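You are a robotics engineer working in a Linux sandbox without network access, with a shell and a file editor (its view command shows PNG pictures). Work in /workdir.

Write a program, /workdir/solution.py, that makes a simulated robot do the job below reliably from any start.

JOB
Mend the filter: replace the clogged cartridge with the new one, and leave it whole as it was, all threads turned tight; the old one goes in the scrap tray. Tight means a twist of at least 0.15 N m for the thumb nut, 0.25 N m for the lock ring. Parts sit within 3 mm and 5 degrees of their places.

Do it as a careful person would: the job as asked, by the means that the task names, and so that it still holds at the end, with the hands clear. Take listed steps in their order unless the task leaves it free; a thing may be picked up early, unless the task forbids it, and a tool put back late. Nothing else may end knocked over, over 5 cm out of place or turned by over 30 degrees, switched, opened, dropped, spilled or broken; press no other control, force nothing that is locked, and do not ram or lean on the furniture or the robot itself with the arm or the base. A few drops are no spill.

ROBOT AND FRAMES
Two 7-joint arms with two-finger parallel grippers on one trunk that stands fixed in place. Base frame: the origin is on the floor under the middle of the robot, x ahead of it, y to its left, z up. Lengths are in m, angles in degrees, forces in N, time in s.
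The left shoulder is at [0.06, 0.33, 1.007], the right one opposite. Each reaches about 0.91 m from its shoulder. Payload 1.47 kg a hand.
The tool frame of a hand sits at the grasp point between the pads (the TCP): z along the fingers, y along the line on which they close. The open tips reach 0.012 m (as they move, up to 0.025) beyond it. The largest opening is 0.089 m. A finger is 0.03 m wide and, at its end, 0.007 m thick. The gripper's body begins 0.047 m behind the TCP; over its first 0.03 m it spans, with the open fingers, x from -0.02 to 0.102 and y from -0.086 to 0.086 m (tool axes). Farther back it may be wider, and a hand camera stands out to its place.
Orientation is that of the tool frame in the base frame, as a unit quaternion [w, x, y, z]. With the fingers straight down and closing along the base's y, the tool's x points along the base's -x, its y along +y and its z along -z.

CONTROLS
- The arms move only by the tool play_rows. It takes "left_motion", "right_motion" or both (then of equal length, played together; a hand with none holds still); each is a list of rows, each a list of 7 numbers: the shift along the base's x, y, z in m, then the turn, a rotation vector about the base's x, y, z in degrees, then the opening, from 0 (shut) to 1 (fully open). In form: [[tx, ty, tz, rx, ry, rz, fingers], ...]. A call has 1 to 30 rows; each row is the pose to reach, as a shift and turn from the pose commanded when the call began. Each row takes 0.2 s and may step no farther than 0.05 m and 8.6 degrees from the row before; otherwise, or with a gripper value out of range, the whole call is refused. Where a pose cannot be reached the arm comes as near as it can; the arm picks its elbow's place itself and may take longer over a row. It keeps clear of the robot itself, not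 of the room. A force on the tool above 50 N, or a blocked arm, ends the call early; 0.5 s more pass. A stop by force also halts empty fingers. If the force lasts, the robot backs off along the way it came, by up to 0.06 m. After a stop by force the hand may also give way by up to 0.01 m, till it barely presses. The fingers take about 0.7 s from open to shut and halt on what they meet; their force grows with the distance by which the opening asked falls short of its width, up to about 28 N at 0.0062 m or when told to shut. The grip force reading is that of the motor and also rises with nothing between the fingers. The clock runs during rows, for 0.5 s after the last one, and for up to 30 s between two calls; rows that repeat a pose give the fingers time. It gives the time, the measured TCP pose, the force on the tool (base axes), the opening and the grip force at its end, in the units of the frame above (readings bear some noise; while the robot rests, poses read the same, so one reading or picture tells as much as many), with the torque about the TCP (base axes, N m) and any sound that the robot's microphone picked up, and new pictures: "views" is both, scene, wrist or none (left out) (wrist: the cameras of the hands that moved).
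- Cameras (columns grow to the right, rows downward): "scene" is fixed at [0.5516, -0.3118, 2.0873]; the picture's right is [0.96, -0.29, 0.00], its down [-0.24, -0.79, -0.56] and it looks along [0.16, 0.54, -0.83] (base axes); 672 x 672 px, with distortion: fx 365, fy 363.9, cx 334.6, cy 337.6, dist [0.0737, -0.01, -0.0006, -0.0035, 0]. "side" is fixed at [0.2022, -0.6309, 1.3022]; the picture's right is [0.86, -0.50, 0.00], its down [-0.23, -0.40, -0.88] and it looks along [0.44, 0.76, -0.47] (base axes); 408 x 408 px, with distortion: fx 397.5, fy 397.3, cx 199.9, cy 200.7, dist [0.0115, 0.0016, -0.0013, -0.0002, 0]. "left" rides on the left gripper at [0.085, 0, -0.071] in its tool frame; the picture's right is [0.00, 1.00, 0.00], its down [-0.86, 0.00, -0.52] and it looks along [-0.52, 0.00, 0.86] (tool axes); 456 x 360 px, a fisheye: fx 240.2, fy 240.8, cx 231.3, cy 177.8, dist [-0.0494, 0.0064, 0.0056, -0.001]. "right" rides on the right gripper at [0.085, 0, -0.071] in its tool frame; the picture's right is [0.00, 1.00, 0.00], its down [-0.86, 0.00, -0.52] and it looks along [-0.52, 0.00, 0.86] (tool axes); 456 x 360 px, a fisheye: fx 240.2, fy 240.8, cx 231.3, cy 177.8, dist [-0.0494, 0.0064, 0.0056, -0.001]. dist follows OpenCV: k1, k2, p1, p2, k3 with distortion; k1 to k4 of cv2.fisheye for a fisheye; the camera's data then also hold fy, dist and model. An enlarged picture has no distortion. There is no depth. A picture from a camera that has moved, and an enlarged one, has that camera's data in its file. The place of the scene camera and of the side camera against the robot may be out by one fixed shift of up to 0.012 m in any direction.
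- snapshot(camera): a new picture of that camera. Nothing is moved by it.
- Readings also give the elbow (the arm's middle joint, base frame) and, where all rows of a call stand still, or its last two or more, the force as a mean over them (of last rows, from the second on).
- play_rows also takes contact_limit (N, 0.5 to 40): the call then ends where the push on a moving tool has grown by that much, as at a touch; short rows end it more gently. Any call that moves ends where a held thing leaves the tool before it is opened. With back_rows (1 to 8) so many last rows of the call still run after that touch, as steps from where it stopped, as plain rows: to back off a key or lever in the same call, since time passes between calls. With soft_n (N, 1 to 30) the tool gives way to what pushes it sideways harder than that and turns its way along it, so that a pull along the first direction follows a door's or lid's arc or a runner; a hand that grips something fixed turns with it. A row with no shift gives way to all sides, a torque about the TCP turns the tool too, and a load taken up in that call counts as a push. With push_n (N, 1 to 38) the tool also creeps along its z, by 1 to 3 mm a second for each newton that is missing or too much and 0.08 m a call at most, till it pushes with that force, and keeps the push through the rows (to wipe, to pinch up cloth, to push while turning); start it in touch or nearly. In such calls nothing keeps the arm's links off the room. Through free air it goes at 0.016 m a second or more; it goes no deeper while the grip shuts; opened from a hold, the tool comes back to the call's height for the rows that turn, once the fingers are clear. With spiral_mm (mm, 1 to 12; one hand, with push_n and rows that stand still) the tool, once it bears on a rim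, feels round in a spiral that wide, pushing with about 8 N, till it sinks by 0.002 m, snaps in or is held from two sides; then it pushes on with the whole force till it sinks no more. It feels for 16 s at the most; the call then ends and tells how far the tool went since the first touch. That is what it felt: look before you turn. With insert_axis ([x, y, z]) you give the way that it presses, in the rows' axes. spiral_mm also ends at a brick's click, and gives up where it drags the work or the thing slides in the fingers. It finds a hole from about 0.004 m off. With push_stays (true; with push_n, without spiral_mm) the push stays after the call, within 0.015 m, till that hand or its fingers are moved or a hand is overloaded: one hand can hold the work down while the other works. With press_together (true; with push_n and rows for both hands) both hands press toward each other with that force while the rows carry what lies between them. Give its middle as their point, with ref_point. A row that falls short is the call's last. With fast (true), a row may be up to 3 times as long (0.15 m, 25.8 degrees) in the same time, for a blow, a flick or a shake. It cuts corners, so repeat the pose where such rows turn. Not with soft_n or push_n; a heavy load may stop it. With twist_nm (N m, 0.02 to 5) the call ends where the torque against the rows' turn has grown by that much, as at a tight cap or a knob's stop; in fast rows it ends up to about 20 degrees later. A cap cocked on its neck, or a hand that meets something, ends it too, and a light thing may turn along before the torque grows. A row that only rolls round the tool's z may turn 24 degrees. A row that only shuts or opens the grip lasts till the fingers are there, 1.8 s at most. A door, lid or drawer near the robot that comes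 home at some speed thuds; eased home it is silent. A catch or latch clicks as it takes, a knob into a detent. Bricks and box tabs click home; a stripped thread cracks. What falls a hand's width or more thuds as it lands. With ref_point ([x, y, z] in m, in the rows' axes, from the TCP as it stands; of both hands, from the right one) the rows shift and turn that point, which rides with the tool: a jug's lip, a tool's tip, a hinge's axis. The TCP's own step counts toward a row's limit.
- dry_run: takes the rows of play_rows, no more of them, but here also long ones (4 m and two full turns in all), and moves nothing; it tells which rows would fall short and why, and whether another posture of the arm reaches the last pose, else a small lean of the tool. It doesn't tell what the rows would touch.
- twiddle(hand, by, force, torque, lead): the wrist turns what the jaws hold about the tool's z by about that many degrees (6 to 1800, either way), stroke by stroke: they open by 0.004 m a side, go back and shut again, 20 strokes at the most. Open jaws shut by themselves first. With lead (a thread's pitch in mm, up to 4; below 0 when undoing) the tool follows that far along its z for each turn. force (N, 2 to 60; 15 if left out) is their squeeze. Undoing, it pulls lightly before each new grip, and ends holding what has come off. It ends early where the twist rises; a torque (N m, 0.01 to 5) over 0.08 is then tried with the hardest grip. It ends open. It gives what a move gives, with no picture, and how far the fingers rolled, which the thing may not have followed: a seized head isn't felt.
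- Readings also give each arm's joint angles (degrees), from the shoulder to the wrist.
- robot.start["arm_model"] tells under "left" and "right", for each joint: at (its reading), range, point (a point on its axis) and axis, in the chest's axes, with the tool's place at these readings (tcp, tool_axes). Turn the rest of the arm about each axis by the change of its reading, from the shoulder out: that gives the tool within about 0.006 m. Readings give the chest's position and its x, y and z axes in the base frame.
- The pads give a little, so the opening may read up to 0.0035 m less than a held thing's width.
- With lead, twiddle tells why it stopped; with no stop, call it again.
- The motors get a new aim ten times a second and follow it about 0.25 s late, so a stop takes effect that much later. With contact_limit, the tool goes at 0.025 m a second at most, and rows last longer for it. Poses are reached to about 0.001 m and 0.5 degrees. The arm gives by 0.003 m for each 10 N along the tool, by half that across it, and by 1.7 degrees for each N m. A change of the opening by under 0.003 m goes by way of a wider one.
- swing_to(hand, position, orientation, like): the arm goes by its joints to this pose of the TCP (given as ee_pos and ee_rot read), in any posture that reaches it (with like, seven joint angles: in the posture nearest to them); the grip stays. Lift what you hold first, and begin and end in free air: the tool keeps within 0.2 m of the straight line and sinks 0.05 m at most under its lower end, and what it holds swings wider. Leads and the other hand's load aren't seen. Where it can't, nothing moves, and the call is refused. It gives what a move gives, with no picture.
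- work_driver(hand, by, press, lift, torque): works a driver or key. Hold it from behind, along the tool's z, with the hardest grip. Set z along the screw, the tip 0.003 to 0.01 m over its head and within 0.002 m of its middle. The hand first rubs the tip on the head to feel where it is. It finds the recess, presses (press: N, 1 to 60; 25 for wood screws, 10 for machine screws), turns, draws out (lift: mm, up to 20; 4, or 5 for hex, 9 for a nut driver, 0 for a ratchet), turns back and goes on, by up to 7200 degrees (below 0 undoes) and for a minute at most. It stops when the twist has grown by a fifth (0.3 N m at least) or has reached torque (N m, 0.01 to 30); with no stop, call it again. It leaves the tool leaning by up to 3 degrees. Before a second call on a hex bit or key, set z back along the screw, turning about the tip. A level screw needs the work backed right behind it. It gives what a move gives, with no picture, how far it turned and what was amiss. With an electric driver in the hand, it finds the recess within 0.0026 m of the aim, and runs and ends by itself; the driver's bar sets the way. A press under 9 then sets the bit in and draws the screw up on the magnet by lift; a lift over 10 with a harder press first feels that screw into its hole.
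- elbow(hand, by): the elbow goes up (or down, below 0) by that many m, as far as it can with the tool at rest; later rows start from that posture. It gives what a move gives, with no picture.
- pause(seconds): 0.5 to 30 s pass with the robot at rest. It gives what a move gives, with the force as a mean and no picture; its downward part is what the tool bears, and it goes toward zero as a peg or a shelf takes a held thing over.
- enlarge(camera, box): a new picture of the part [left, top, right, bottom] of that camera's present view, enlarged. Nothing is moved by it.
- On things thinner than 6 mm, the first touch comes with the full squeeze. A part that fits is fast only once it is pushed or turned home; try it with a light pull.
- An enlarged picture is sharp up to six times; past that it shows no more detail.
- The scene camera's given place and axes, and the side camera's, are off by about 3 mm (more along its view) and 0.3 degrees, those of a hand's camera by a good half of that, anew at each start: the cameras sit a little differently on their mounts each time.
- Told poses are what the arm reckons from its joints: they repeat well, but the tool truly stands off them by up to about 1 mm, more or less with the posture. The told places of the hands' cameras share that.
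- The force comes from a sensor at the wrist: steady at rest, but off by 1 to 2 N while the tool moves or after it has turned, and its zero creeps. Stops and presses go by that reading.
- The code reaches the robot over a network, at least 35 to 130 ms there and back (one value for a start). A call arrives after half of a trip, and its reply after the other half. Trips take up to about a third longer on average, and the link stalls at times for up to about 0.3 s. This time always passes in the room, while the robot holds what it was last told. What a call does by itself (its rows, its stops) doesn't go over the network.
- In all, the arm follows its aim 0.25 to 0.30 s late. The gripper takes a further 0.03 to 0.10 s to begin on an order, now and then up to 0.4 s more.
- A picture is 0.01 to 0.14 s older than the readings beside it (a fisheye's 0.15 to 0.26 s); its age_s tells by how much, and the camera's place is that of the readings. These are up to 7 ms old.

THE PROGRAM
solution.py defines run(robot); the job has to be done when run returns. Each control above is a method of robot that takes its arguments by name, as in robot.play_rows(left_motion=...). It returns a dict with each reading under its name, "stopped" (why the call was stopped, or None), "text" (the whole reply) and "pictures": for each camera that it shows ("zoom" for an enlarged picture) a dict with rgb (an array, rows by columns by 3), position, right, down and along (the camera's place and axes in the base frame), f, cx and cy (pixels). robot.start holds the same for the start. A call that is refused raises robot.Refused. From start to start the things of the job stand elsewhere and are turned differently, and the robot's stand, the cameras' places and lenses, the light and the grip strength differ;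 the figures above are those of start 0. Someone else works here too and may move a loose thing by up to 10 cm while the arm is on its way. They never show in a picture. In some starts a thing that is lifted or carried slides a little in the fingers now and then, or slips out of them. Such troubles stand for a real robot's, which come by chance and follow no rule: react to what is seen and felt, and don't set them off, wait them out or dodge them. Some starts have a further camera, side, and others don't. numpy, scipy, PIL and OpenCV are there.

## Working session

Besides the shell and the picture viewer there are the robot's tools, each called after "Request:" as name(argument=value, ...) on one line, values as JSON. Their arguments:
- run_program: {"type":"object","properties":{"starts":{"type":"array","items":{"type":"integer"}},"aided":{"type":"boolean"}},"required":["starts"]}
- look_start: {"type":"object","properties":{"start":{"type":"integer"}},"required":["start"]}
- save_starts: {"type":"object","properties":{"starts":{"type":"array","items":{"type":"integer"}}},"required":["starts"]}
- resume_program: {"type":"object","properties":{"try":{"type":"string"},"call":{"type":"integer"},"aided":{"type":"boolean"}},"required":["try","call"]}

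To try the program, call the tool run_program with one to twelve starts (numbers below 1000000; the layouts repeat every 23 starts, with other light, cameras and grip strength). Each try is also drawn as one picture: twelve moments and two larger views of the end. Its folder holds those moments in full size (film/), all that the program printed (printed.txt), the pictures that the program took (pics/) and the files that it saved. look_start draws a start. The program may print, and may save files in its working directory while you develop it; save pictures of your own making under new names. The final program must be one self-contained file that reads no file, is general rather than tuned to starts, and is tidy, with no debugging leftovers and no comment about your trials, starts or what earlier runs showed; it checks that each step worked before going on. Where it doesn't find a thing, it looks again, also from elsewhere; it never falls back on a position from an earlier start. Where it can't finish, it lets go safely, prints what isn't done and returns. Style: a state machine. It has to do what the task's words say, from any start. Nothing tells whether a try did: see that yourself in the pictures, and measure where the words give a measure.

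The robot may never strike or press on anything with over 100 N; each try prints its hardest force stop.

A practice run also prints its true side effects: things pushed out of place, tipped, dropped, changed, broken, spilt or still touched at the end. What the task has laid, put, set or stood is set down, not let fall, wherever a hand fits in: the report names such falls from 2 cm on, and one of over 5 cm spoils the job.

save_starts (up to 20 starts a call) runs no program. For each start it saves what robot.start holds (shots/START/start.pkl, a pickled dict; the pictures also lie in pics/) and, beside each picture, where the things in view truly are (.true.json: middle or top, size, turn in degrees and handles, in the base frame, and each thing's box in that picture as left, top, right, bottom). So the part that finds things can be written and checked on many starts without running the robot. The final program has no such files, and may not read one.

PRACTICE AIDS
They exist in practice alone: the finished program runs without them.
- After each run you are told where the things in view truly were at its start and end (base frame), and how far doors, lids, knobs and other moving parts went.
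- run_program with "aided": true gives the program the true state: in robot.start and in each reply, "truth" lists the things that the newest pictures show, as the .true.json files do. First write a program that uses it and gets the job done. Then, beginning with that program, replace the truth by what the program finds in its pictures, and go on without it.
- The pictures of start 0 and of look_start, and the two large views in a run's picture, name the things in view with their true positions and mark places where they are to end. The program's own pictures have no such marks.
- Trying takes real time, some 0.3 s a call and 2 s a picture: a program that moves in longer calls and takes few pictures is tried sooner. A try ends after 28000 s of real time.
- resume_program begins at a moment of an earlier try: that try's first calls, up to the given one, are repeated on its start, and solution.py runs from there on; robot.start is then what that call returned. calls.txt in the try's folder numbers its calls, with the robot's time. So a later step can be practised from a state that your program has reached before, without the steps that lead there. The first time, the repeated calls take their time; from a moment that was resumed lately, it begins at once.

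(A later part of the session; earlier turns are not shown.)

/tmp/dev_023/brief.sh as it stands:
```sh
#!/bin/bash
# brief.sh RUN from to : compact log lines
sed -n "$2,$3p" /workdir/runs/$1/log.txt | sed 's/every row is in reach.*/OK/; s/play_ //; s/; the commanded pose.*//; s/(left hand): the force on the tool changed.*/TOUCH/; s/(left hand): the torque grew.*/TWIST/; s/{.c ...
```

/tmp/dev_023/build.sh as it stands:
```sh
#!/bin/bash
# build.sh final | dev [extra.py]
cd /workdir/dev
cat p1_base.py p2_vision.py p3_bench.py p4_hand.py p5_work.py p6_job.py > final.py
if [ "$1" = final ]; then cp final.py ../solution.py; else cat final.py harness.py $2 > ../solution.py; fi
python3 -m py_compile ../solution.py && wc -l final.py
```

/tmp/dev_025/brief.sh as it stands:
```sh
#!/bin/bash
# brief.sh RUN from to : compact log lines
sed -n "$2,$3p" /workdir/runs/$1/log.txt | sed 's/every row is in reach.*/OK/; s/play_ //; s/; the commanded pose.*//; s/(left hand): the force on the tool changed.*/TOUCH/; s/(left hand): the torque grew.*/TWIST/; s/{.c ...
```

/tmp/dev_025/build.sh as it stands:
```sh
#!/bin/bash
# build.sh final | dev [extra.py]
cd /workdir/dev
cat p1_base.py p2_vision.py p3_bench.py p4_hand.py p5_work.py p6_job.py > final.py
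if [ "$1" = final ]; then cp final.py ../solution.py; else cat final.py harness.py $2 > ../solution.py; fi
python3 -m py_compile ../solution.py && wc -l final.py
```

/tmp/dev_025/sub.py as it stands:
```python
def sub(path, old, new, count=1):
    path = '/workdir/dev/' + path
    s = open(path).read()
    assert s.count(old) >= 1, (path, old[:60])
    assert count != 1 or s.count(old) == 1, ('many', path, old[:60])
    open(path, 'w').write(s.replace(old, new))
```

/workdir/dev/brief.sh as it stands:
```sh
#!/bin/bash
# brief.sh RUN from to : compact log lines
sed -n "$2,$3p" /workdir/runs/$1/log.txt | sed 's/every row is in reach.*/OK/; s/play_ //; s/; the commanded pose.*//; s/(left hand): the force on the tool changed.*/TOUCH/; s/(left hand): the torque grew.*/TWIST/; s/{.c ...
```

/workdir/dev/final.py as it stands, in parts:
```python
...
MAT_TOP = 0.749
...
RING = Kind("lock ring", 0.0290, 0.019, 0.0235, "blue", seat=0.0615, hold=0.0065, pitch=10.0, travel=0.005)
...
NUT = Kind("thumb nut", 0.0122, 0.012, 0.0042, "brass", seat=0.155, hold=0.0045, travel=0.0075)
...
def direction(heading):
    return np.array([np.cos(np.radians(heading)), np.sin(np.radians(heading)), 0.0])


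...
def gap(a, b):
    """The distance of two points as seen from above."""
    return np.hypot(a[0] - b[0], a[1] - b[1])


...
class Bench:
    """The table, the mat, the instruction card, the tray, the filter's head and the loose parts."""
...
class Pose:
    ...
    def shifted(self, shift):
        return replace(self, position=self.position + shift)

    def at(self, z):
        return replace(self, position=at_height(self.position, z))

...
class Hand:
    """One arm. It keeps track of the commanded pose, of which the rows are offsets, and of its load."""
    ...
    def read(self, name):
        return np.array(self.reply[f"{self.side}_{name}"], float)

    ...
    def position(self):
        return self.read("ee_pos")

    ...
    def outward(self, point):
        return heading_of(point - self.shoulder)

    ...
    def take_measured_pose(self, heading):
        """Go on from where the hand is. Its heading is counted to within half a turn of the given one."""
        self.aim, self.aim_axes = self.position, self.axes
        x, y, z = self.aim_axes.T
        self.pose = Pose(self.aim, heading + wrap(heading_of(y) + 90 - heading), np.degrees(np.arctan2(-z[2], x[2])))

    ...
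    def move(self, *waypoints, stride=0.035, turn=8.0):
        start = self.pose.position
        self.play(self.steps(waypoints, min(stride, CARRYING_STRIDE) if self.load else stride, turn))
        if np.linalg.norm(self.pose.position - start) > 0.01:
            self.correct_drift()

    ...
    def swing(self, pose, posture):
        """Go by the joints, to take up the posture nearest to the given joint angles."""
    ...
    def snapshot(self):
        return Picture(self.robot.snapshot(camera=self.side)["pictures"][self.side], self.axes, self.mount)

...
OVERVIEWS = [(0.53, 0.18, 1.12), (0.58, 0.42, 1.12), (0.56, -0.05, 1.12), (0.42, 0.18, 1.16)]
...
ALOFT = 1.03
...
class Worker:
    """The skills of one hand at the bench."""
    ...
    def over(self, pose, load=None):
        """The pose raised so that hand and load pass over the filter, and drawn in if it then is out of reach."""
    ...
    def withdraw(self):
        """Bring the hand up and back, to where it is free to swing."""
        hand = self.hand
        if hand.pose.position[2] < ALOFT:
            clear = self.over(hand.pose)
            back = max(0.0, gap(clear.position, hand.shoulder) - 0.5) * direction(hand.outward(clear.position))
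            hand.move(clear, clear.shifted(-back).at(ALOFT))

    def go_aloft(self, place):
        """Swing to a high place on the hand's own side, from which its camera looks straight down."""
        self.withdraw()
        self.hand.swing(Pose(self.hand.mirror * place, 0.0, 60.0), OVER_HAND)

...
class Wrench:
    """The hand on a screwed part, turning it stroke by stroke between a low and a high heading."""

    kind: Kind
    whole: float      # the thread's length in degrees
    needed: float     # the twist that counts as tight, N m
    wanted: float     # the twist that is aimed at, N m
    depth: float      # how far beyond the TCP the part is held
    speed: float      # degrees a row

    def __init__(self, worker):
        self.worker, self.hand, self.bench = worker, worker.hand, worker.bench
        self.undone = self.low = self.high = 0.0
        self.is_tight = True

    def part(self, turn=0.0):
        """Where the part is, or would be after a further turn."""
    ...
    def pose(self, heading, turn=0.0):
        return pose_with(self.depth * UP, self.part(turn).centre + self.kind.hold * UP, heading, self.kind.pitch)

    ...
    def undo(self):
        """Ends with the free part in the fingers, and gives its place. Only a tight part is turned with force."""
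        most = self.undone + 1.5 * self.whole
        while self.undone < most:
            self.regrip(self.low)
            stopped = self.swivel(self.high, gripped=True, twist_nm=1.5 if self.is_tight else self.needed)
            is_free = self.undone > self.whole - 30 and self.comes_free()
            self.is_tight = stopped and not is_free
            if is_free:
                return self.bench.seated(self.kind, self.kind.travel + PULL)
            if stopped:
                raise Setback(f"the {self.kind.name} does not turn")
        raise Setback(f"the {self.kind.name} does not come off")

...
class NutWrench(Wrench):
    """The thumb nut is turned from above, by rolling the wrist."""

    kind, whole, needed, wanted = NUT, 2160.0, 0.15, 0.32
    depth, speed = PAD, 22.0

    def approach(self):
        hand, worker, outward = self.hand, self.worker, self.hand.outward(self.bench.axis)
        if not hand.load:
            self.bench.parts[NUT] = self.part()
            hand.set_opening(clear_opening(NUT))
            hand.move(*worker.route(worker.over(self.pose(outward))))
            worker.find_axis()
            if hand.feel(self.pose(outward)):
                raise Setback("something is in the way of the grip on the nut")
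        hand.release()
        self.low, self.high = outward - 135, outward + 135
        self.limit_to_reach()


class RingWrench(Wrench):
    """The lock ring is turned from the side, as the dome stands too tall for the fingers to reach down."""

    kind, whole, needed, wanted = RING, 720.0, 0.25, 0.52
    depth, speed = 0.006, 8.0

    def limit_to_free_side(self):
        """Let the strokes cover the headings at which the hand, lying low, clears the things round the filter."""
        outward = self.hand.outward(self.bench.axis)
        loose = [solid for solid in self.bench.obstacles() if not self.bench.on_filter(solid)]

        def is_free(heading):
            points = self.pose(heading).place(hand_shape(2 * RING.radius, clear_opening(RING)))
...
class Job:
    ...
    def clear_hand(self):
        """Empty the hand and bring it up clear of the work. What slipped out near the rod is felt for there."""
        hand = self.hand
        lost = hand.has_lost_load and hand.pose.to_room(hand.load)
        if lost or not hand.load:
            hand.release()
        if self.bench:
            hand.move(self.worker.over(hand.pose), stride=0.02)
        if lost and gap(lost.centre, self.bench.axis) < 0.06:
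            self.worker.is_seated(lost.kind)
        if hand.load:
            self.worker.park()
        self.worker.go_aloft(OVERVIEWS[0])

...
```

```bash
cd /workdir; n=$(grep -n "^2[0-3][0-9] " runs/023_start72/log.txt | head -1 | cut -d: -f1); W=150 dev/brief.sh 023_start72 $((n-14)) $((n+50)) | grep -v dry_r | cut -c1-150
```

```text
189 set_opening<approach<undo_nut t=359.7 p=[0.5302,0.1798,1.1195] h=0.0 a=60.0 F=[0.0,-0.2,-0.6] Tz=0.02 w=0.0408
190 move<approach<undo_nut t=363.0 p=[0.724,0.1495,0.9584] h=-15.3 a=90.1 F=[0.2,0.0,-0.4] Tz=0.0 w=0.0408
191 enlar look<find_axis<approach<undo_nut 
      FIT#19 thumb nut c=[0.7249 0.1499 0.9114] tilt=0 hd=0 score=0.76 moved=0.6 true=[0.724,0.15,0.911] tilt 0 err=[ 0.9 -0.1  0.4] 0.1s
      FIT#20 rod's tip c=[0.7268 0.1497 0.9095] tilt=0 hd=0 score=0.36 moved=2.0 true=[0.724,0.15,0.829] tilt 0 err=[ 2.8 -0.3 80.5] 0.0s
192 feel<approach<undo_nut t=365.4 p=[0.7249,0.1495,0.9327] h=-15.3 a=90.1 F=[-0.2,0.0,0.4] Tz=0.0 w=0.0408
195 swivel<regrip<undo<undo_nut t=368.1 p=[0.7249,0.1495,0.9324] h=-150.2 a=89.9 F=[-0.3,-0.2,0.6] Tz=-0.02 w=0.0408
196 set_opening<shut_on<regrip<undo t=369.2 p=[0.725,0.1497,0.9324] h=-150.1 a=89.9 F=[-0.3,0.0,0.6] Tz=-0.02 w=0.0245
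197 swivel<undo<undo_nut t=372.9 p=[0.7244,0.1491,0.9328] h=119.9 a=90.0 F=[-0.1,0.3,-0.3] Tz=-0.02 w=0.0245
198 move<comes_free<undo<undo_nut t=374.2 p=[0.7245,0.1493,0.936] h=119.9 a=90.1 F=[0.1,0.0,-0.7] Tz=0.0 w=0.0245
199 move<comes_free<undo<undo_nut t=375.3 p=[0.7246,0.1492,0.9331] h=119.7 a=90.1 F=[-0.2,0.2,0.4] Tz=0.0 w=0.0245
===== park_nut t 375.3 call 199
200 feel<lift<take_off<park_nut t=376.6 p=[0.7245,0.1492,0.9323] h=119.7 a=90.1 F=[0.3,0.0,-1.8] Tz=0.0 w=0.0241 stopped in row 3 TOUCH
201 set_opening<release<lift<take_off t=377.7 p=[0.7244,0.1494,0.9336] h=119.9 a=90.1 F=[-0.2,0.0,0.0] Tz=0.0 w=0.0422
!!!!! park_nut Stuck the thumb nut does not come free
202 move<clear_hand<attempt t=378.9 p=[0.7244,0.1495,0.9592] h=119.9 a=90.1 F=[0.2,0.0,-0.3] Tz=-0.01 w=0.0422
203 move<withdraw<go_aloft<clear_hand t=381.4 p=[0.5426,0.1992,1.0304] h=119.8 a=90.1 F=[-0.2,0.1,-0.1] Tz=0.0 w=0.0422
204 swing swing<go_aloft<clear_hand<attempt t=384.3 p=[0.5303,0.1803,1.1199] h=-0.2 a=60.1 F=[0.2,0.1,-0.8] Tz=0.0 w=0.0422
===== undo_nut t 384.3 call 204
205 set_opening<approach<undo_nut t=385.8 p=[0.5303,0.1799,1.1196] h=-0.2 a=60.1 F=[-0.3,0.1,-0.5] Tz=0.0 w=0.0405
206 move<approach<undo_nut t=389.1 p=[0.7242,0.1493,0.9585] h=-15.2 a=90.0 F=[0.3,0.1,-0.5] Tz=0.01 w=0.0405
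207 enlar look<find_axis<approach<undo_nut 
      FIT#21 thumb nut c=[0.7249 0.1499 0.9114] tilt=0 hd=0 score=0.76 moved=0.7 true=[0.724,0.15,0.911] tilt 0 err=[ 0.9 -0.1  0.4] 0.2s
      FIT#22 rod's tip c=[0.7212 0.1502 0.9095] tilt=0 hd=0 score=0.62 moved=3.7 true=[0.724,0.15,0.829] tilt 0 err=[-2.8  0.2 80.5] 0.1s
208 feel<approach<undo_nut t=391.4 p=[0.7218,0.1501,0.9329] h=-15.2 a=90.0 F=[0.1,-0.1,0.0] Tz=0.0 w=0.0405
211 swivel<regrip<undo<undo_nut t=394.4 p=[0.7215,0.1498,0.9324] h=-150.3 a=90.1 F=[-0.2,-0.2,-0.2] Tz=-0.02 w=0.0405
212 set_opening<shut_on<regrip<undo t=395.7 p=[0.7215,0.1479,0.9328] h=-150.5 a=90.1 F=[0.8,-2.8,0.3] Tz=-0.04 w=0.0231
213 swivel<undo<undo_nut t=399.4 p=[0.7178,0.1433,0.9334] h=118.9 a=90.3 F=[-8.8,-4.8,1.2] Tz=-0.29 w=0.0231
214 move<comes_free<undo<undo_nut t=400.5 p=[0.7181,0.1439,0.9335] h=119.1 a=90.2 F=[-6.0,-5.1,-1.6] Tz=-0.23 w=0.0231
215 move<comes_free<undo<undo_nut t=401.6 p=[0.7181,0.1436,0.9334] h=119.1 a=90.2 F=[-7.7,-5.0,1.8] Tz=-0.19 w=0.0231
216 set_opening<release<regrip<undo t=403.5 p=[0.7175,0.1411,0.9328] h=118.9 a=90.3 F=[0.1,0.2,0.0] Tz=0.0 w=0.0411
217 swivel<regrip<undo<undo_nut t=407.2 p=[0.7225,0.1435,0.934] h=-150.6 a=89.9 F=[6.3,-8.6,-1.0] Tz=0.12 w=0.0432
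218 set_opening<shut_on<regrip<undo t=408.4 p=[0.7221,0.1454,0.9337] h=-150.6 a=90.0 F=[5.8,-6.1,-0.2] Tz=0.11 w=0.0231
219 swivel<undo<undo_nut t=412.1 p=[0.7258,0.1502,0.936] h=119.3 a=90.6 F=[10.8,-0.9,0.7] Tz=-0.11 w=0.0231
220 move<comes_free<undo<undo_nut t=413.2 p=[0.7253,0.1503,0.9361] h=119.4 a=90.5 F=[10.2,-1.1,-2.2] Tz=-0.1 w=0.0231
221 move<comes_free<undo<undo_nut t=414.3 p=[0.7249,0.1503,0.9365] h=119.4 a=90.6 F=[10.8,-1.1,1.0] Tz=-0.09 w=0.0231
222 set_opening<release<regrip<undo t=415.9 p=[0.7249,0.1504,0.9365] h=119.4 a=90.4 F=[0.3,0.2,-0.1] Tz=0.01 w=0.0411
223 swivel<regrip<undo<undo_nut t=419.6 p=[0.7213,0.1499,0.9324] h=-150.5 a=90.1 F=[-0.2,0.2,-0.1] Tz=0.0 w=0.0411
224 set_opening<shut_on<regrip<undo t=420.8 p=[0.7203,0.1555,0.9321] h=-150.0 a=90.1 F=[-6.1,7.3,1.1] Tz=0.05 w=0.0231
225 swivel<undo<undo_nut t=424.5 p=[0.7235,0.1578,0.9339] h=120.3 a=89.6 F=[2.1,7.4,0.9] Tz=0.03 w=0.0231
226 move<comes_free<undo<undo_nut t=425.6 p=[0.7234,0.1574,0.9354] h=120.3 a=89.5 F=[2.6,6.6,-1.1] Tz=0.02 w=0.0231
227 move<comes_free<undo<undo_nut t=426.7 p=[0.7233,0.1576,0.934] h=120.3 a=89.6 F=[2.2,7.4,0.7] Tz=0.03 w=0.0231
===== park_nut t 426.7 call 227
228 feel<lift<take_off<park_nut t=428.4 p=[0.7214,0.1503,0.9476] h=119.7 a=89.9 F=[0.3,0.2,-0.5] Tz=0.0 w=0.0231
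229 move<lift<take_off<park_nut t=429.7 p=[0.7213,0.1497,0.9661] h=119.7 a=89.9 F=[0.1,0.1,-0.4] Tz=0.0 w=0.0231
231 move<set_down<park<take_off t=438.1 p=[0.6004,0.1202,0.8298] h=-21.0 a=89.8 F=[0.3,-0.1,-0.4] Tz=0.01 w=0.0231
232 move<set_down<park<take_off t=439.4 p=[0.6002,0.12,0.7988] h=-21.1 a=89.8 F=[0.2,0.2,-0.6] Tz=0.01 w=0.0231
233 feel<set_down<park<take_off t=441.9 p=[0.5999,0.1202,0.7767] h=-21.1 a=89.9 F=[-0.3,0.1,0.0] Tz=0.0 w=0.0231 stopped in row 10 TOUCH
234 set_opening<release<set_down<park t=443.0 p=[0.5998,0.1203,0.7766] h=-21.1 a=89.9 F=[0.0,0.0,-0.1] Tz=0.01 w=0.0411
235 move<set_down<park<take_off t=444.5 p=[0.6001,0.1204,0.8313] h=-21.1 a=89.8 F=[-0.1,0.1,0.0] Tz=0.0 w=0.0411
236 enlar look<sight<set_down<park 
      FIT#23 thumb nut c=[0.5968 0.1222 0.7545] tilt=0 hd=0 score=0.76 moved=3.9 true=[0.597,0.122,0.755] tilt 0 err=[-0.2  0.2 -0.5] 0.3s
===== park_disc t 444.5 call 236
237 set_opening<take_from_filter<pick<take_off t=445.6 p=[0.6001,0.1203,0.8311] h=-21.1 a=89.8 F=[-0.2,0.1,0.2] Tz=0.0 w=0.0493
238 move<take_from_filter<pick<take_off t=448.7 p=[0.7213,0.1504,0.9579] h=-15.3 a=90.2 F=[0.0,0.1,0.0] Tz=0.0 w=0.0493
239 enlar look<find_axis<take_from_filter<pick 
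      FIT#24 end disc c=[0.726  0.1588 0.8925] tilt=0 hd=0 score=0.66 moved=9.9 true=[0.726,0.158,0.893] tilt 0 err=[ 0.   0.8 -0.5] 0.2s
      FIT#25 rod's tip c=[0.7259 0.1587 0.9095] tilt=0 hd=0 score=0.97 moved=0.2 true=[0.726,0.159,0.829] tilt 0 err=[-0.1 -0.3 80.5] 0.0s
240 feel<take<take_from_filter<pick t=451.9 p=[0.7257,0.1594,0.9143] h=-15.3 a=90.1 F=[0.2,0.0,-0.2] Tz=0.0 w=0.0493
241 set_opening<shut_on<take<take_from_filter t=453.7 p=[0.7256,0.1591,0.9144] h=-15.3 a=90.2 F=[-0.2,-0.8,0.3] Tz=0.01 w=0.0333
```

```bash
cd /workdir; grep -h "swivel<undo<undo_ring" runs/019_start69/log.txt | sed 's/ q=.*//; s/play_ swivel<undo<undo_ring//' | head -12; echo; grep -h "swivel<undo<undo_ring" runs/0{18,19,23,24}_*/log.txt | sed 's/.*Tz=//; s/ .*//' | sort -g | awk '{a[NR]=$1} END {print NR, a[1],a[2],a[3],a[10],a[NR-10],a[NR-2],a[NR-1],a[NR]}'
```

```text
 31  t=53.1 p=[0.6829, 0.1073, 0.8184] h=40.5 a=9.9 F=[1.0, 2.9, 1.0] Tz=-0.02 w=0.0585
 35  t=62.2 p=[0.6824, 0.1068, 0.8189] h=40.4 a=9.9 F=[-0.4, 1.4, 0.6] Tz=-0.04 w=0.0585
 39  t=71.4 p=[0.6825, 0.107, 0.8198] h=40.6 a=9.9 F=[1.9, 1.8, 0.8] Tz=-0.02 w=0.0585
 43  t=80.2 p=[0.6827, 0.1066, 0.8207] h=40.6 a=9.8 F=[-0.4, 0.8, 0.6] Tz=-0.05 w=0.0585
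 47  t=89.3 p=[0.6827, 0.1067, 0.8211] h=40.5 a=9.9 F=[1.4, 2.2, 0.7] Tz=-0.09 w=0.0585
 51  t=98.3 p=[0.6825, 0.1063, 0.8215] h=40.6 a=9.9 F=[0.1, 0.8, 0.4] Tz=0.02 w=0.058
 55  t=107.3 p=[0.6827, 0.1066, 0.8222] h=41.0 a=10.1 F=[-0.4, 1.0, 0.8] Tz=-0.05 w=0.0587
 59  t=116.4 p=[0.6827, 0.1064, 0.8229] h=40.9 a=9.8 F=[1.4, 2.2, 0.1] Tz=-0.03 w=0.0575
 63  t=125.2 p=[0.6827, 0.1065, 0.8229] h=40.7 a=9.9 F=[-0.9, 1.1, 0.4] Tz=0.04 w=0.0587
 69  t=136.1 p=[0.6826, 0.1063, 0.8238] h=40.7 a=10.1 F=[-0.4, 0.6, 0.5] Tz=-0.01 w=0.0575

472 -0.52 -0.51 -0.5 -0.47 0.24 0.35 0.37 0.39
```

```bash
cd /workdir; grep "swivel<undo<undo_ring" runs/0{18,19,23,24}_*/log.txt | awk '{t=$0; sub(/.*Tz=/,"",t); sub(/ .*/,"",t); if (t+0>0.15 || t+0<-0.15) print}' | sed 's/ q=.*//; s/play_ swivel<undo<undo_ring//; s/runs.//; s/.log.txt//' | awk '{c[$1]++; k=substr($1,1,11); if (n[k]++<3) print}' | head -30; cat > solution.py <<'EOF'
def run(robot):
    print(robot.start["text"][:330], robot.start["stopped"])
    robot.snapshot(camera="left")
EOF
```

```text
018_start47: 63  t=134.2 p=[0.6477, 0.3168, 0.823] h=59.3 a=9.9 F=[-0.3, -0.4, -0.2] Tz=-0.18 w=0.0589
019_start60:589  t=1089.1 p=[0.6629, 0.1987, 0.8208] h=43.5 a=10.4 F=[8.0, -0.8, 4.4] Tz=0.19 w=0.0581
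019_start61: 35  t=65.0 p=[0.7103, 0.1857, 0.8191] h=47.9 a=9.7 F=[0.0, 2.7, 0.5] Tz=-0.2 w=0.058
019_start61: 47  t=93.8 p=[0.7102, 0.1855, 0.8206] h=48.0 a=9.9 F=[4.4, 2.4, 1.2] Tz=-0.16 w=0.0584
019_start61: 59  t=121.4 p=[0.7104, 0.1856, 0.8228] h=47.7 a=9.9 F=[2.9, 2.3, 1.4] Tz=-0.16 w=0.0589
019_start63: 31  t=55.5 p=[0.6772, 0.1599, 0.8175] h=45.0 a=9.9 F=[0.2, -1.8, -2.8] Tz=0.37 w=0.0584
019_start63: 35  t=65.0 p=[0.6773, 0.1599, 0.8183] h=45.0 a=9.9 F=[0.2, -1.3, -1.4] Tz=0.35 w=0.0584
019_start63: 39  t=74.3 p=[0.6773, 0.16, 0.8185] h=45.0 a=9.9 F=[2.2, -2.5, -1.9] Tz=0.39 w=0.0584
019_start65: 35  t=66.6 p=[0.6158, 0.1528, 0.8191] h=43.0 a=9.8 F=[-2.0, -1.2, -0.3] Tz=-0.17 w=0.058
019_start65: 39  t=75.9 p=[0.6158, 0.1525, 0.8197] h=42.7 a=9.7 F=[-0.3, -1.4, -0.3] Tz=-0.17 w=0.0583
019_start65: 47  t=94.9 p=[0.6162, 0.153, 0.8205] h=42.7 a=10.0 F=[2.0, -0.1, 0.1] Tz=-0.2 w=0.0583
019_start68: 31  t=53.4 p=[0.625, 0.2321, 0.818] h=50.5 a=9.9 F=[1.8, -1.2, -0.2] Tz=-0.5 w=0.0585
019_start68: 35  t=64.5 p=[0.6256, 0.2329, 0.8187] h=50.8 a=9.9 F=[3.0, 2.0, 0.1] Tz=-0.46 w=0.0585
019_start68: 39  t=75.6 p=[0.6254, 0.2325, 0.8196] h=50.7 a=10.0 F=[4.1, 0.4, -0.2] Tz=-0.46 w=0.0581
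019_start71: 31  t=54.7 p=[0.7182, 0.266, 0.8186] h=55.0 a=10.1 F=[-1.6, 5.5, -0.5] Tz=-0.39 w=0.0584
019_start71: 35  t=63.9 p=[0.7182, 0.2659, 0.8195] h=55.0 a=9.9 F=[-1.3, 5.4, -1.2] Tz=-0.35 w=0.058
019_start71: 39  t=73.0 p=[0.7185, 0.2659, 0.8204] h=54.9 a=10.1 F=[-2.0, 5.3, -0.1] Tz=-0.38 w=0.0584
023_start74: 31  t=55.6 p=[0.6987, 0.2142, 0.8186] h=50.1 a=10.0 F=[-2.6, -0.8, 1.3] Tz=-0.41 w=0.0577
023_start74: 35  t=64.8 p=[0.6986, 0.2139, 0.8189] h=50.2 a=10.1 F=[-2.7, -0.1, 1.3] Tz=-0.47 w=0.0589
023_start74: 39  t=74.2 p=[0.6989, 0.214, 0.8198] h=50.1 a=9.9 F=[0.5, 0.9, 1.5] Tz=-0.42 w=0.058
023_start75: 31  t=53.8 p=[0.6422, 0.1814, 0.8177] h=46.0 a=9.8 F=[2.0, 0.8, -0.6] Tz=0.24 w=0.0584
023_start75: 35  t=63.0 p=[0.6418, 0.1809, 0.8181] h=45.9 a=10.0 F=[-1.1, 0.4, -0.8] Tz=0.18 w=0.0581
023_start75: 39  t=72.5 p=[0.6421, 0.181, 0.8194] h=46.0 a=10.0 F=[-1.8, 0.8, -0.4] Tz=0.19 w=0.0584
023_start77: 35  t=62.1 p=[0.6631, 0.1183, 0.8189] h=41.0 a=9.9 F=[-0.1, -0.9, -0.8] Tz=0.18 w=0.058
023_start77: 63  t=124.7 p=[0.6636, 0.118, 0.8232] h=41.1 a=9.8 F=[1.5, -1.6, -1.0] Tz=0.16 w=0.0583
023_start82: 35  t=63.7 p=[0.6696, 0.1132, 0.819] h=40.8 a=9.8 F=[1.7, -1.2, 0.3] Tz=-0.16 w=0.0588
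023_start83: 51  t=99.6 p=[0.663, 0.198, 0.8217] h=48.0 a=9.8 F=[0.0, -0.9, -2.3] Tz=-0.18 w=0.0575
023_start83: 59  t=117.7 p=[0.6633, 0.1982, 0.8228] h=48.1 a=10.1 F=[0.5, -1.1, -2.8] Tz=-0.21 w=0.0575
```

Request:
resume_program(try="025_start92", call=43)

```text
start 92: the program ran to its end; ended at 87 s after 1 calls; force stops 0; side effects: filter collar is still touched; picture: runs/028_start92/film.png
truly, at the start (base frame, m): filter head middle [0.687, 0.11, 0.829], turned -45.0 degrees; new cartridge middle [0.727, 0.393, 0.756], turned 175.0 degrees; end disc middle [0.687, 0.11, 0.893], turned -45.0 degrees; filter dome middle [0.687, 0.11, 0.866], turned -45.0 degrees; thumb nut middle [0.687, 0.11, 0.904], turned -45.0 degrees; lock ring middle [0.687, 0.11, 0.81], turned -45.0 degrees; clogged cartridge middle [0.687, 0.11, 0.852], turned -45.0 degrees; filter scrap top [0.65, -0.213, 0.753], turned -96.0 degrees
truly, at the end (base frame, m): filter head middle [0.687, 0.111, 0.829], turned -45.0 degrees; new cartridge middle [0.727, 0.393, 0.756], turned 175.0 degrees; end disc middle [0.687, 0.111, 0.893], turned -45.0 degrees; filter dome middle [0.687, 0.111, 0.866], turned -45.0 degrees; thumb nut middle [0.687, 0.111, 0.904], turned -45.0 degrees; lock ring middle [0.687, 0.111, 0.812], turned 115.0 degrees; clogged cartridge middle [0.687, 0.111, 0.852], turned -45.0 degrees; filter scrap top [0.65, -0.213, 0.753], turned -96.0 degrees; filter board middle [0.677, 0.025, 0.744], turned -96.0 degrees; filter leaflet middle [0.984, 0.024, 0.873], turned -89.0 degrees; scrap tray middle [0.65, -0.213, 0.764], turned -96.0 degrees
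t: 86.6
left_ee_pos: [0.6828, 0.1064, 0.8188]
left_ee_rot: [-0.224, 0.717, 0.269, 0.603]
left_contact_force: [-2.2, -0.6, -1.6]
left_wrist_torque: [0.2, -0.35, -0.33]
left_gripper_width: 0.0584
left_finger_force: 28.1
left_joint angles: [91.0, 104.6, -81.0, 94.2, 21.7, 35.1, 89.4]
left_elbow: [0.1069, 0.0481, 0.9249]
right_ee_po stopped in row 13 (left hand): the torque grew by the amount asked; the commanded pose is now the measured one
```

```bash
cd /workdir; for s in 019_start68 019_start63; do n=$(grep -n "swivel<undo<undo_ring" runs/$s/log.txt | head -1 | cut -d: -f1); W=130 dev/brief.sh $s $((n-2)) $((n+6)) | sed 's/ p=\[[^]]*\]//'; n=$(grep -n "SNUG lock ring" runs/$s/log.txt | tail -1 | cut -d: -f1); echo ...; W=150 dev/brief.sh $s $((n-22)) $((n)) | sed 's/ p=\[[^]]*\]//'; done
```

```text
 29 swivel<regrip<undo<undo_ring t=48.6 h=-29.1 a=9.8 F=[0.5,-0.5,0.0] Tz=0.03 w=0.078
 30 set_opening<shut_on<regrip<undo t=50.2 h=-28.9 a=9.7 F=[0.0,-1.4,0.0] Tz=0.31 w=0.0585
 31 swivel<undo<undo_ring t=53.4 h=50.5 a=9.9 F=[1.8,-1.2,-0.2] Tz=-0.5 w=0.0585
 32 set_opening<release<regrip<undo t=55.8 h=50.7 a=9.9 F=[-2.4,2.0,-0.1] Tz=-0.46 w=0.0764
 33 swivel<regrip<undo<undo_ring t=59.8 h=-28.8 a=10.1 F=[-0.1,0.1,0.1] Tz=0.01 w=0.0764
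 34 set_opening<shut_on<regrip<undo t=61.3 h=-28.7 a=10.0 F=[2.6,1.2,0.1] Tz=-0.02 w=0.0585
 35 swivel<undo<undo_ring t=64.5 h=50.8 a=9.9 F=[3.0,2.0,0.1] Tz=-0.46 w=0.0585
 36 set_opening<release<regrip<undo t=66.7 h=50.8 a=9.9 F=[-2.3,2.0,-0.3] Tz=-0.46 w=0.0768
 37 swivel<regrip<undo<undo_ring t=70.7 h=-29.0 a=9.8 F=[0.1,-0.1,0.1] Tz=0.01 w=0.0768
...
 29 swivel<regrip<undo<undo_ring t=50.4 h=-34.9 a=10.3 F=[-0.1,1.2,1.0] Tz=-0.16 w=0.078
 30 set_opening<shut_on<regrip<undo t=52.2 h=-35.1 a=10.2 F=[-2.1,0.9,1.0] Tz=-0.21 w=0.0584
 31 swivel<undo<undo_ring t=55.5 h=45.0 a=9.9 F=[0.2,-1.8,-2.8] Tz=0.37 w=0.0584
 32 set_opening<release<regrip<undo t=56.6 h=45.0 a=9.9 F=[-0.1,-3.6,-0.9] Tz=0.35 w=0.0768
 33 swivel<regrip<undo<undo_ring t=59.9 h=-35.0 a=9.8 F=[-0.3,0.0,0.0] Tz=0.01 w=0.0768
 34 set_opening<shut_on<regrip<undo t=61.7 h=-35.0 a=9.8 F=[0.1,-0.4,0.4] Tz=-0.01 w=0.0584
 35 swivel<undo<undo_ring t=65.0 h=45.0 a=9.9 F=[0.2,-1.3,-1.4] Tz=0.35 w=0.0584
 36 set_opening<release<regrip<undo t=66.1 h=45.0 a=9.9 F=[0.0,-3.3,-1.2] Tz=0.34 w=0.0764
 37 swivel<regrip<undo<undo_ring t=69.4 h=-35.0 a=10.1 F=[0.1,-0.1,0.0] Tz=0.01 w=0.0764
...sed: invalid option -- '2'
Usage: sed [OPTION]... {script-only-if-no-other-script} [input-file]...

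  -n, --quiet, --silent
                 suppress automatic printing of pattern space
      --debug
                 annotate program execution
  -e script, --expression=script
                 add the script to the commands to be executed
  -f script-file, --file=script-file
                 add the contents of script-file to the commands to be executed
  --follow-symlinks
                 follow symlinks when processing in place
  -i[SUFFIX], --in-place[=SUFFIX]
                 edit files in place (makes backup if SUFFIX supplied)
  -l N, --line-length=N
                 specify the desired line-wrap length for the 'l' command
  --posix
                 disable all GNU extensions.
  -E, -r, --regexp-extended
                 use extended regular expressions in the script
                 (for portability use POSIX -E).
  -s, --separate
                 consider files as separate rather than as a single,
                 continuous long stream.
      --sandbox
                 operate in sandbox mode (disable e/r/w commands).
  -u, --unbuffered
                 load minimal amounts of data from the input files and flush
                 the output buffers more often
  -z, --null-data
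                 separate lines by NUL characters
      --help     display this help and exit
      --version  output version information and exit

If no -e, --expression, -f, or --file option is given, then the first
non-option argument is taken as the sed script to interpret.  All
remaining arguments are names of input files; if no input files are
specified, then the standard input is read.

GNU sed home page: <https://www.gnu.org/software/sed/>.
General help using GNU software: <https://www.gnu.org/gethelp/>.
sed: invalid option -- '2'
Usage: sed [OPTION]... {script-only-if-no-other-script} [input-file]...

  -n, --quiet, --silent
                 suppress automatic printing of pattern space
      --debug
                 annotate program execution
  -e script, --expression=script
                 add the script to the commands to be executed
  -f script-file, --file=script-file
                 add the contents of script-file to the commands to be executed
  --follow-symlinks
                 follow symlinks when processing in place
  -i[SUFFIX], --in-place[=SUFFIX]
                 edit files in place (makes backup if SUFFIX supplied)
  -l N, --line-length=N
                 specify the desired line-wrap length for the 'l' command
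  --posix
                 disable all GNU extensions.
  -E, -r, --regexp-extended
                 use extended regular expressions in the script
                 (for portability use POSIX -E).
  -s, --separate
                 consider files as separate rather than as a single,
                 continuous long stream.
      --sandbox
                 operate in sandbox mode (disable e/r/w commands).
  -u, --unbuffered
                 load minimal amounts of data from the input files and flush
                 the output buffers more often
  -z, --null-data
                 separate lines by NUL characters
      --help     display this help and exit
      --version  output version information and exit

If no -e, --expression, -f, or --file option is given, then the first
non-option argument is taken as the sed script to interpret.  All
remaining arguments are names of input files; if no input files are
specified, then the standard input is read.

GNU sed home page: <https://www.gnu.org/software/sed/>.
General help using GNU software: <https://www.gnu.org/gethelp/>.
```

```bash
cd /workdir; cat > /tmp/ed3.py <<'EOF'
from sub import sub
sub('p6_job.py', '''    wanted: float     # the twist that is aimed at, N m
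''', '''    wanted: float     # the twist that is aimed at, N m
    gentle: float     # the most twist for undoing it once it is loose, N m
''')
sub('p6_job.py', '''twist_nm=1.5 if self.is_tight else self.needed)''', '''twist_nm=1.5 if self.is_tight else self.gentle)''')
sub('p6_job.py', '''    kind, whole, needed, wanted = NUT, 2160.0, 0.15, 0.32
''', '''    kind, whole, needed, wanted, gentle = NUT, 2160.0, 0.15, 0.32, 0.15
''')
sub('p6_job.py', '''    kind, whole, needed, wanted = RING, 720.0, 0.25, 0.52
''', '''    kind, whole, needed, wanted, gentle = RING, 720.0, 0.25, 0.52, 1.2
''')
sub('p6_job.py', '''        if self.bench:
            hand.move(self.worker.over(hand.pose), stride=0.02)
''', '')
sub('p5_work.py', '''        """Bring the hand up and back, to where it is free to swing."""
        hand = self.hand
        if hand.pose.position[2] < ALOFT:
            clear = self.over(hand.pose)
            back = max(0.0, gap(clear.position, hand.shoulder) - 0.5) * direction(hand.outward(clear.position))
            hand.move(clear, clear.shifted(-back).at(ALOFT))
''', '''        """Bring the hand up and back, to where it is free to swing. It turns on the way if the arm needs that."""
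        hand = self.hand

        def way(swivel, share):
            clear = self.over(replace(hand.pose, heading=hand.pose.heading + swivel))
            back = max(0.0, gap(clear.position, hand.shoulder) - 0.5) * direction(hand.outward(clear.position))
            return clear, clear.shifted(-share * back).at(ALOFT)

        if hand.pose.position[2] < ALOFT:
            ways = [way(swivel, share) for swivel, share in product((0, 20, -20, 40, -40), (1, 0))]
            hand.move(*next(filter(hand.reaches, ways), ways[0]), stride=0.025)
''')
EOF
PYTHONPATH=dev python3 /tmp/ed3.py && dev/build.sh final; cat > /tmp/tail.py <<'EOF'

def run(robot):
    h = Hand.__new__(Hand); h.robot, h.side, h.reply = robot, "left", robot.start
    h.shoulder = np.array([.06, .33, 1.007]); h.mirror = np.ones(3); h.opening = 0.0767; h.load = None; h.take_measured_pose(0.0)
    w = Worker(h); B = w.bench = Bench.__new__(Bench); B.level = MAT_TOP; B.axis = np.array([.653, .321, 0])
    r = h.reaches
    def reaches(way):
        ok = r(way); print(ok, way[-1]); return ok
    h.reaches = reaches
    w.go_aloft(OVERVIEWS[0]); print(h.position, h.read("joint angles"))
EOF
cat dev/final.py /tmp/tail.py > solution.py
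```

```text
1804 final.py
```

Request:
resume_program(try="025_start93", call=720)

```text
start 93: the program ran to its end; ended at 1481 s after 5 calls; force stops 0; side effects: none; picture: runs/029_start93/film.png
truly, at the start (base frame, m): filter head middle [0.651, 0.323, 0.829], turned -87.0 degrees; new cartridge middle [0.655, 0.164, 0.785], turned -111.0 degrees; end disc middle [0.651, 0.323, 0.893], turned -87.0 degrees; filter dome middle [0.651, 0.323, 0.866], turned -87.0 degrees; thumb nut middle [0.651, 0.323, 0.904], turned -87.0 degrees; lock ring middle [0.651, 0.323, 0.81], turned -87.0 degrees; clogged cartridge middle [0.651, 0.323, 0.852], turned -87.0 degrees; filter scrap top [0.647, -0.049, 0.753], turned -93.0 degrees
truly, at the end (base frame, m): filter head middle [0.653, 0.321, 0.829], turned -87.0 degrees; new cartridge middle [0.653, 0.321, 0.852], turned -99.0 degrees; end disc middle [0.652, 0.321, 0.893], turned -89.0 degrees; filter dome middle [0.653, 0.321, 0.866], turned -88.0 degrees; thumb nut middle [0.653, 0.321, 0.904], turned 56.0 degrees; lock ring middle [0.653, 0.321, 0.81], turned -43.0 degrees; clogged cartridge middle [0.648, -0.05, 0.789], turned -90.0 degrees; filter scrap top [0.648, -0.05, 0.753], turned -93.0 degrees; filter board middle [0.66, 0.19, 0.744], turned -93.0 degrees; scrap tray middle [0.648, -0.05, 0.764], turned -93.0 degrees
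False Pose(position=array([0.55963716, 0.31095497, 1.03      ]), heading=np.float64(-16.984791270958908), pitch=np.float64(8.882769435445535))
False Pose(position=array([0.6529, 0.3074, 1.03  ]), heading=np.float64(-16.984791270958908), pitch=np.float64(8.882769435445535))
True Pose(position=array([0.55963716, 0.31095497, 1.03      ]), heading=np.float64(3.015208729041092), pitch=np.float64(8.882769435445535))
[0.5298 0.1802 1.1199] [ 30.4 -18.3  -7.6 121.  -17.6  50.1  30.4]
```

```bash
cd /workdir; PYTHONPATH=dev python3 -c "
from sub import sub
sub('p6_job.py', 'hand.move(self.worker.over(hand.pose), aloft, stride=0.025)', 'hand.move(self.worker.over(grip), aloft, stride=0.025)')"; dev/build.sh final; awk 'length>120' solution.py; rm -rf /tmp/dev_030; cp -r dev /tmp/dev_030
```

```text
1804 final.py
```

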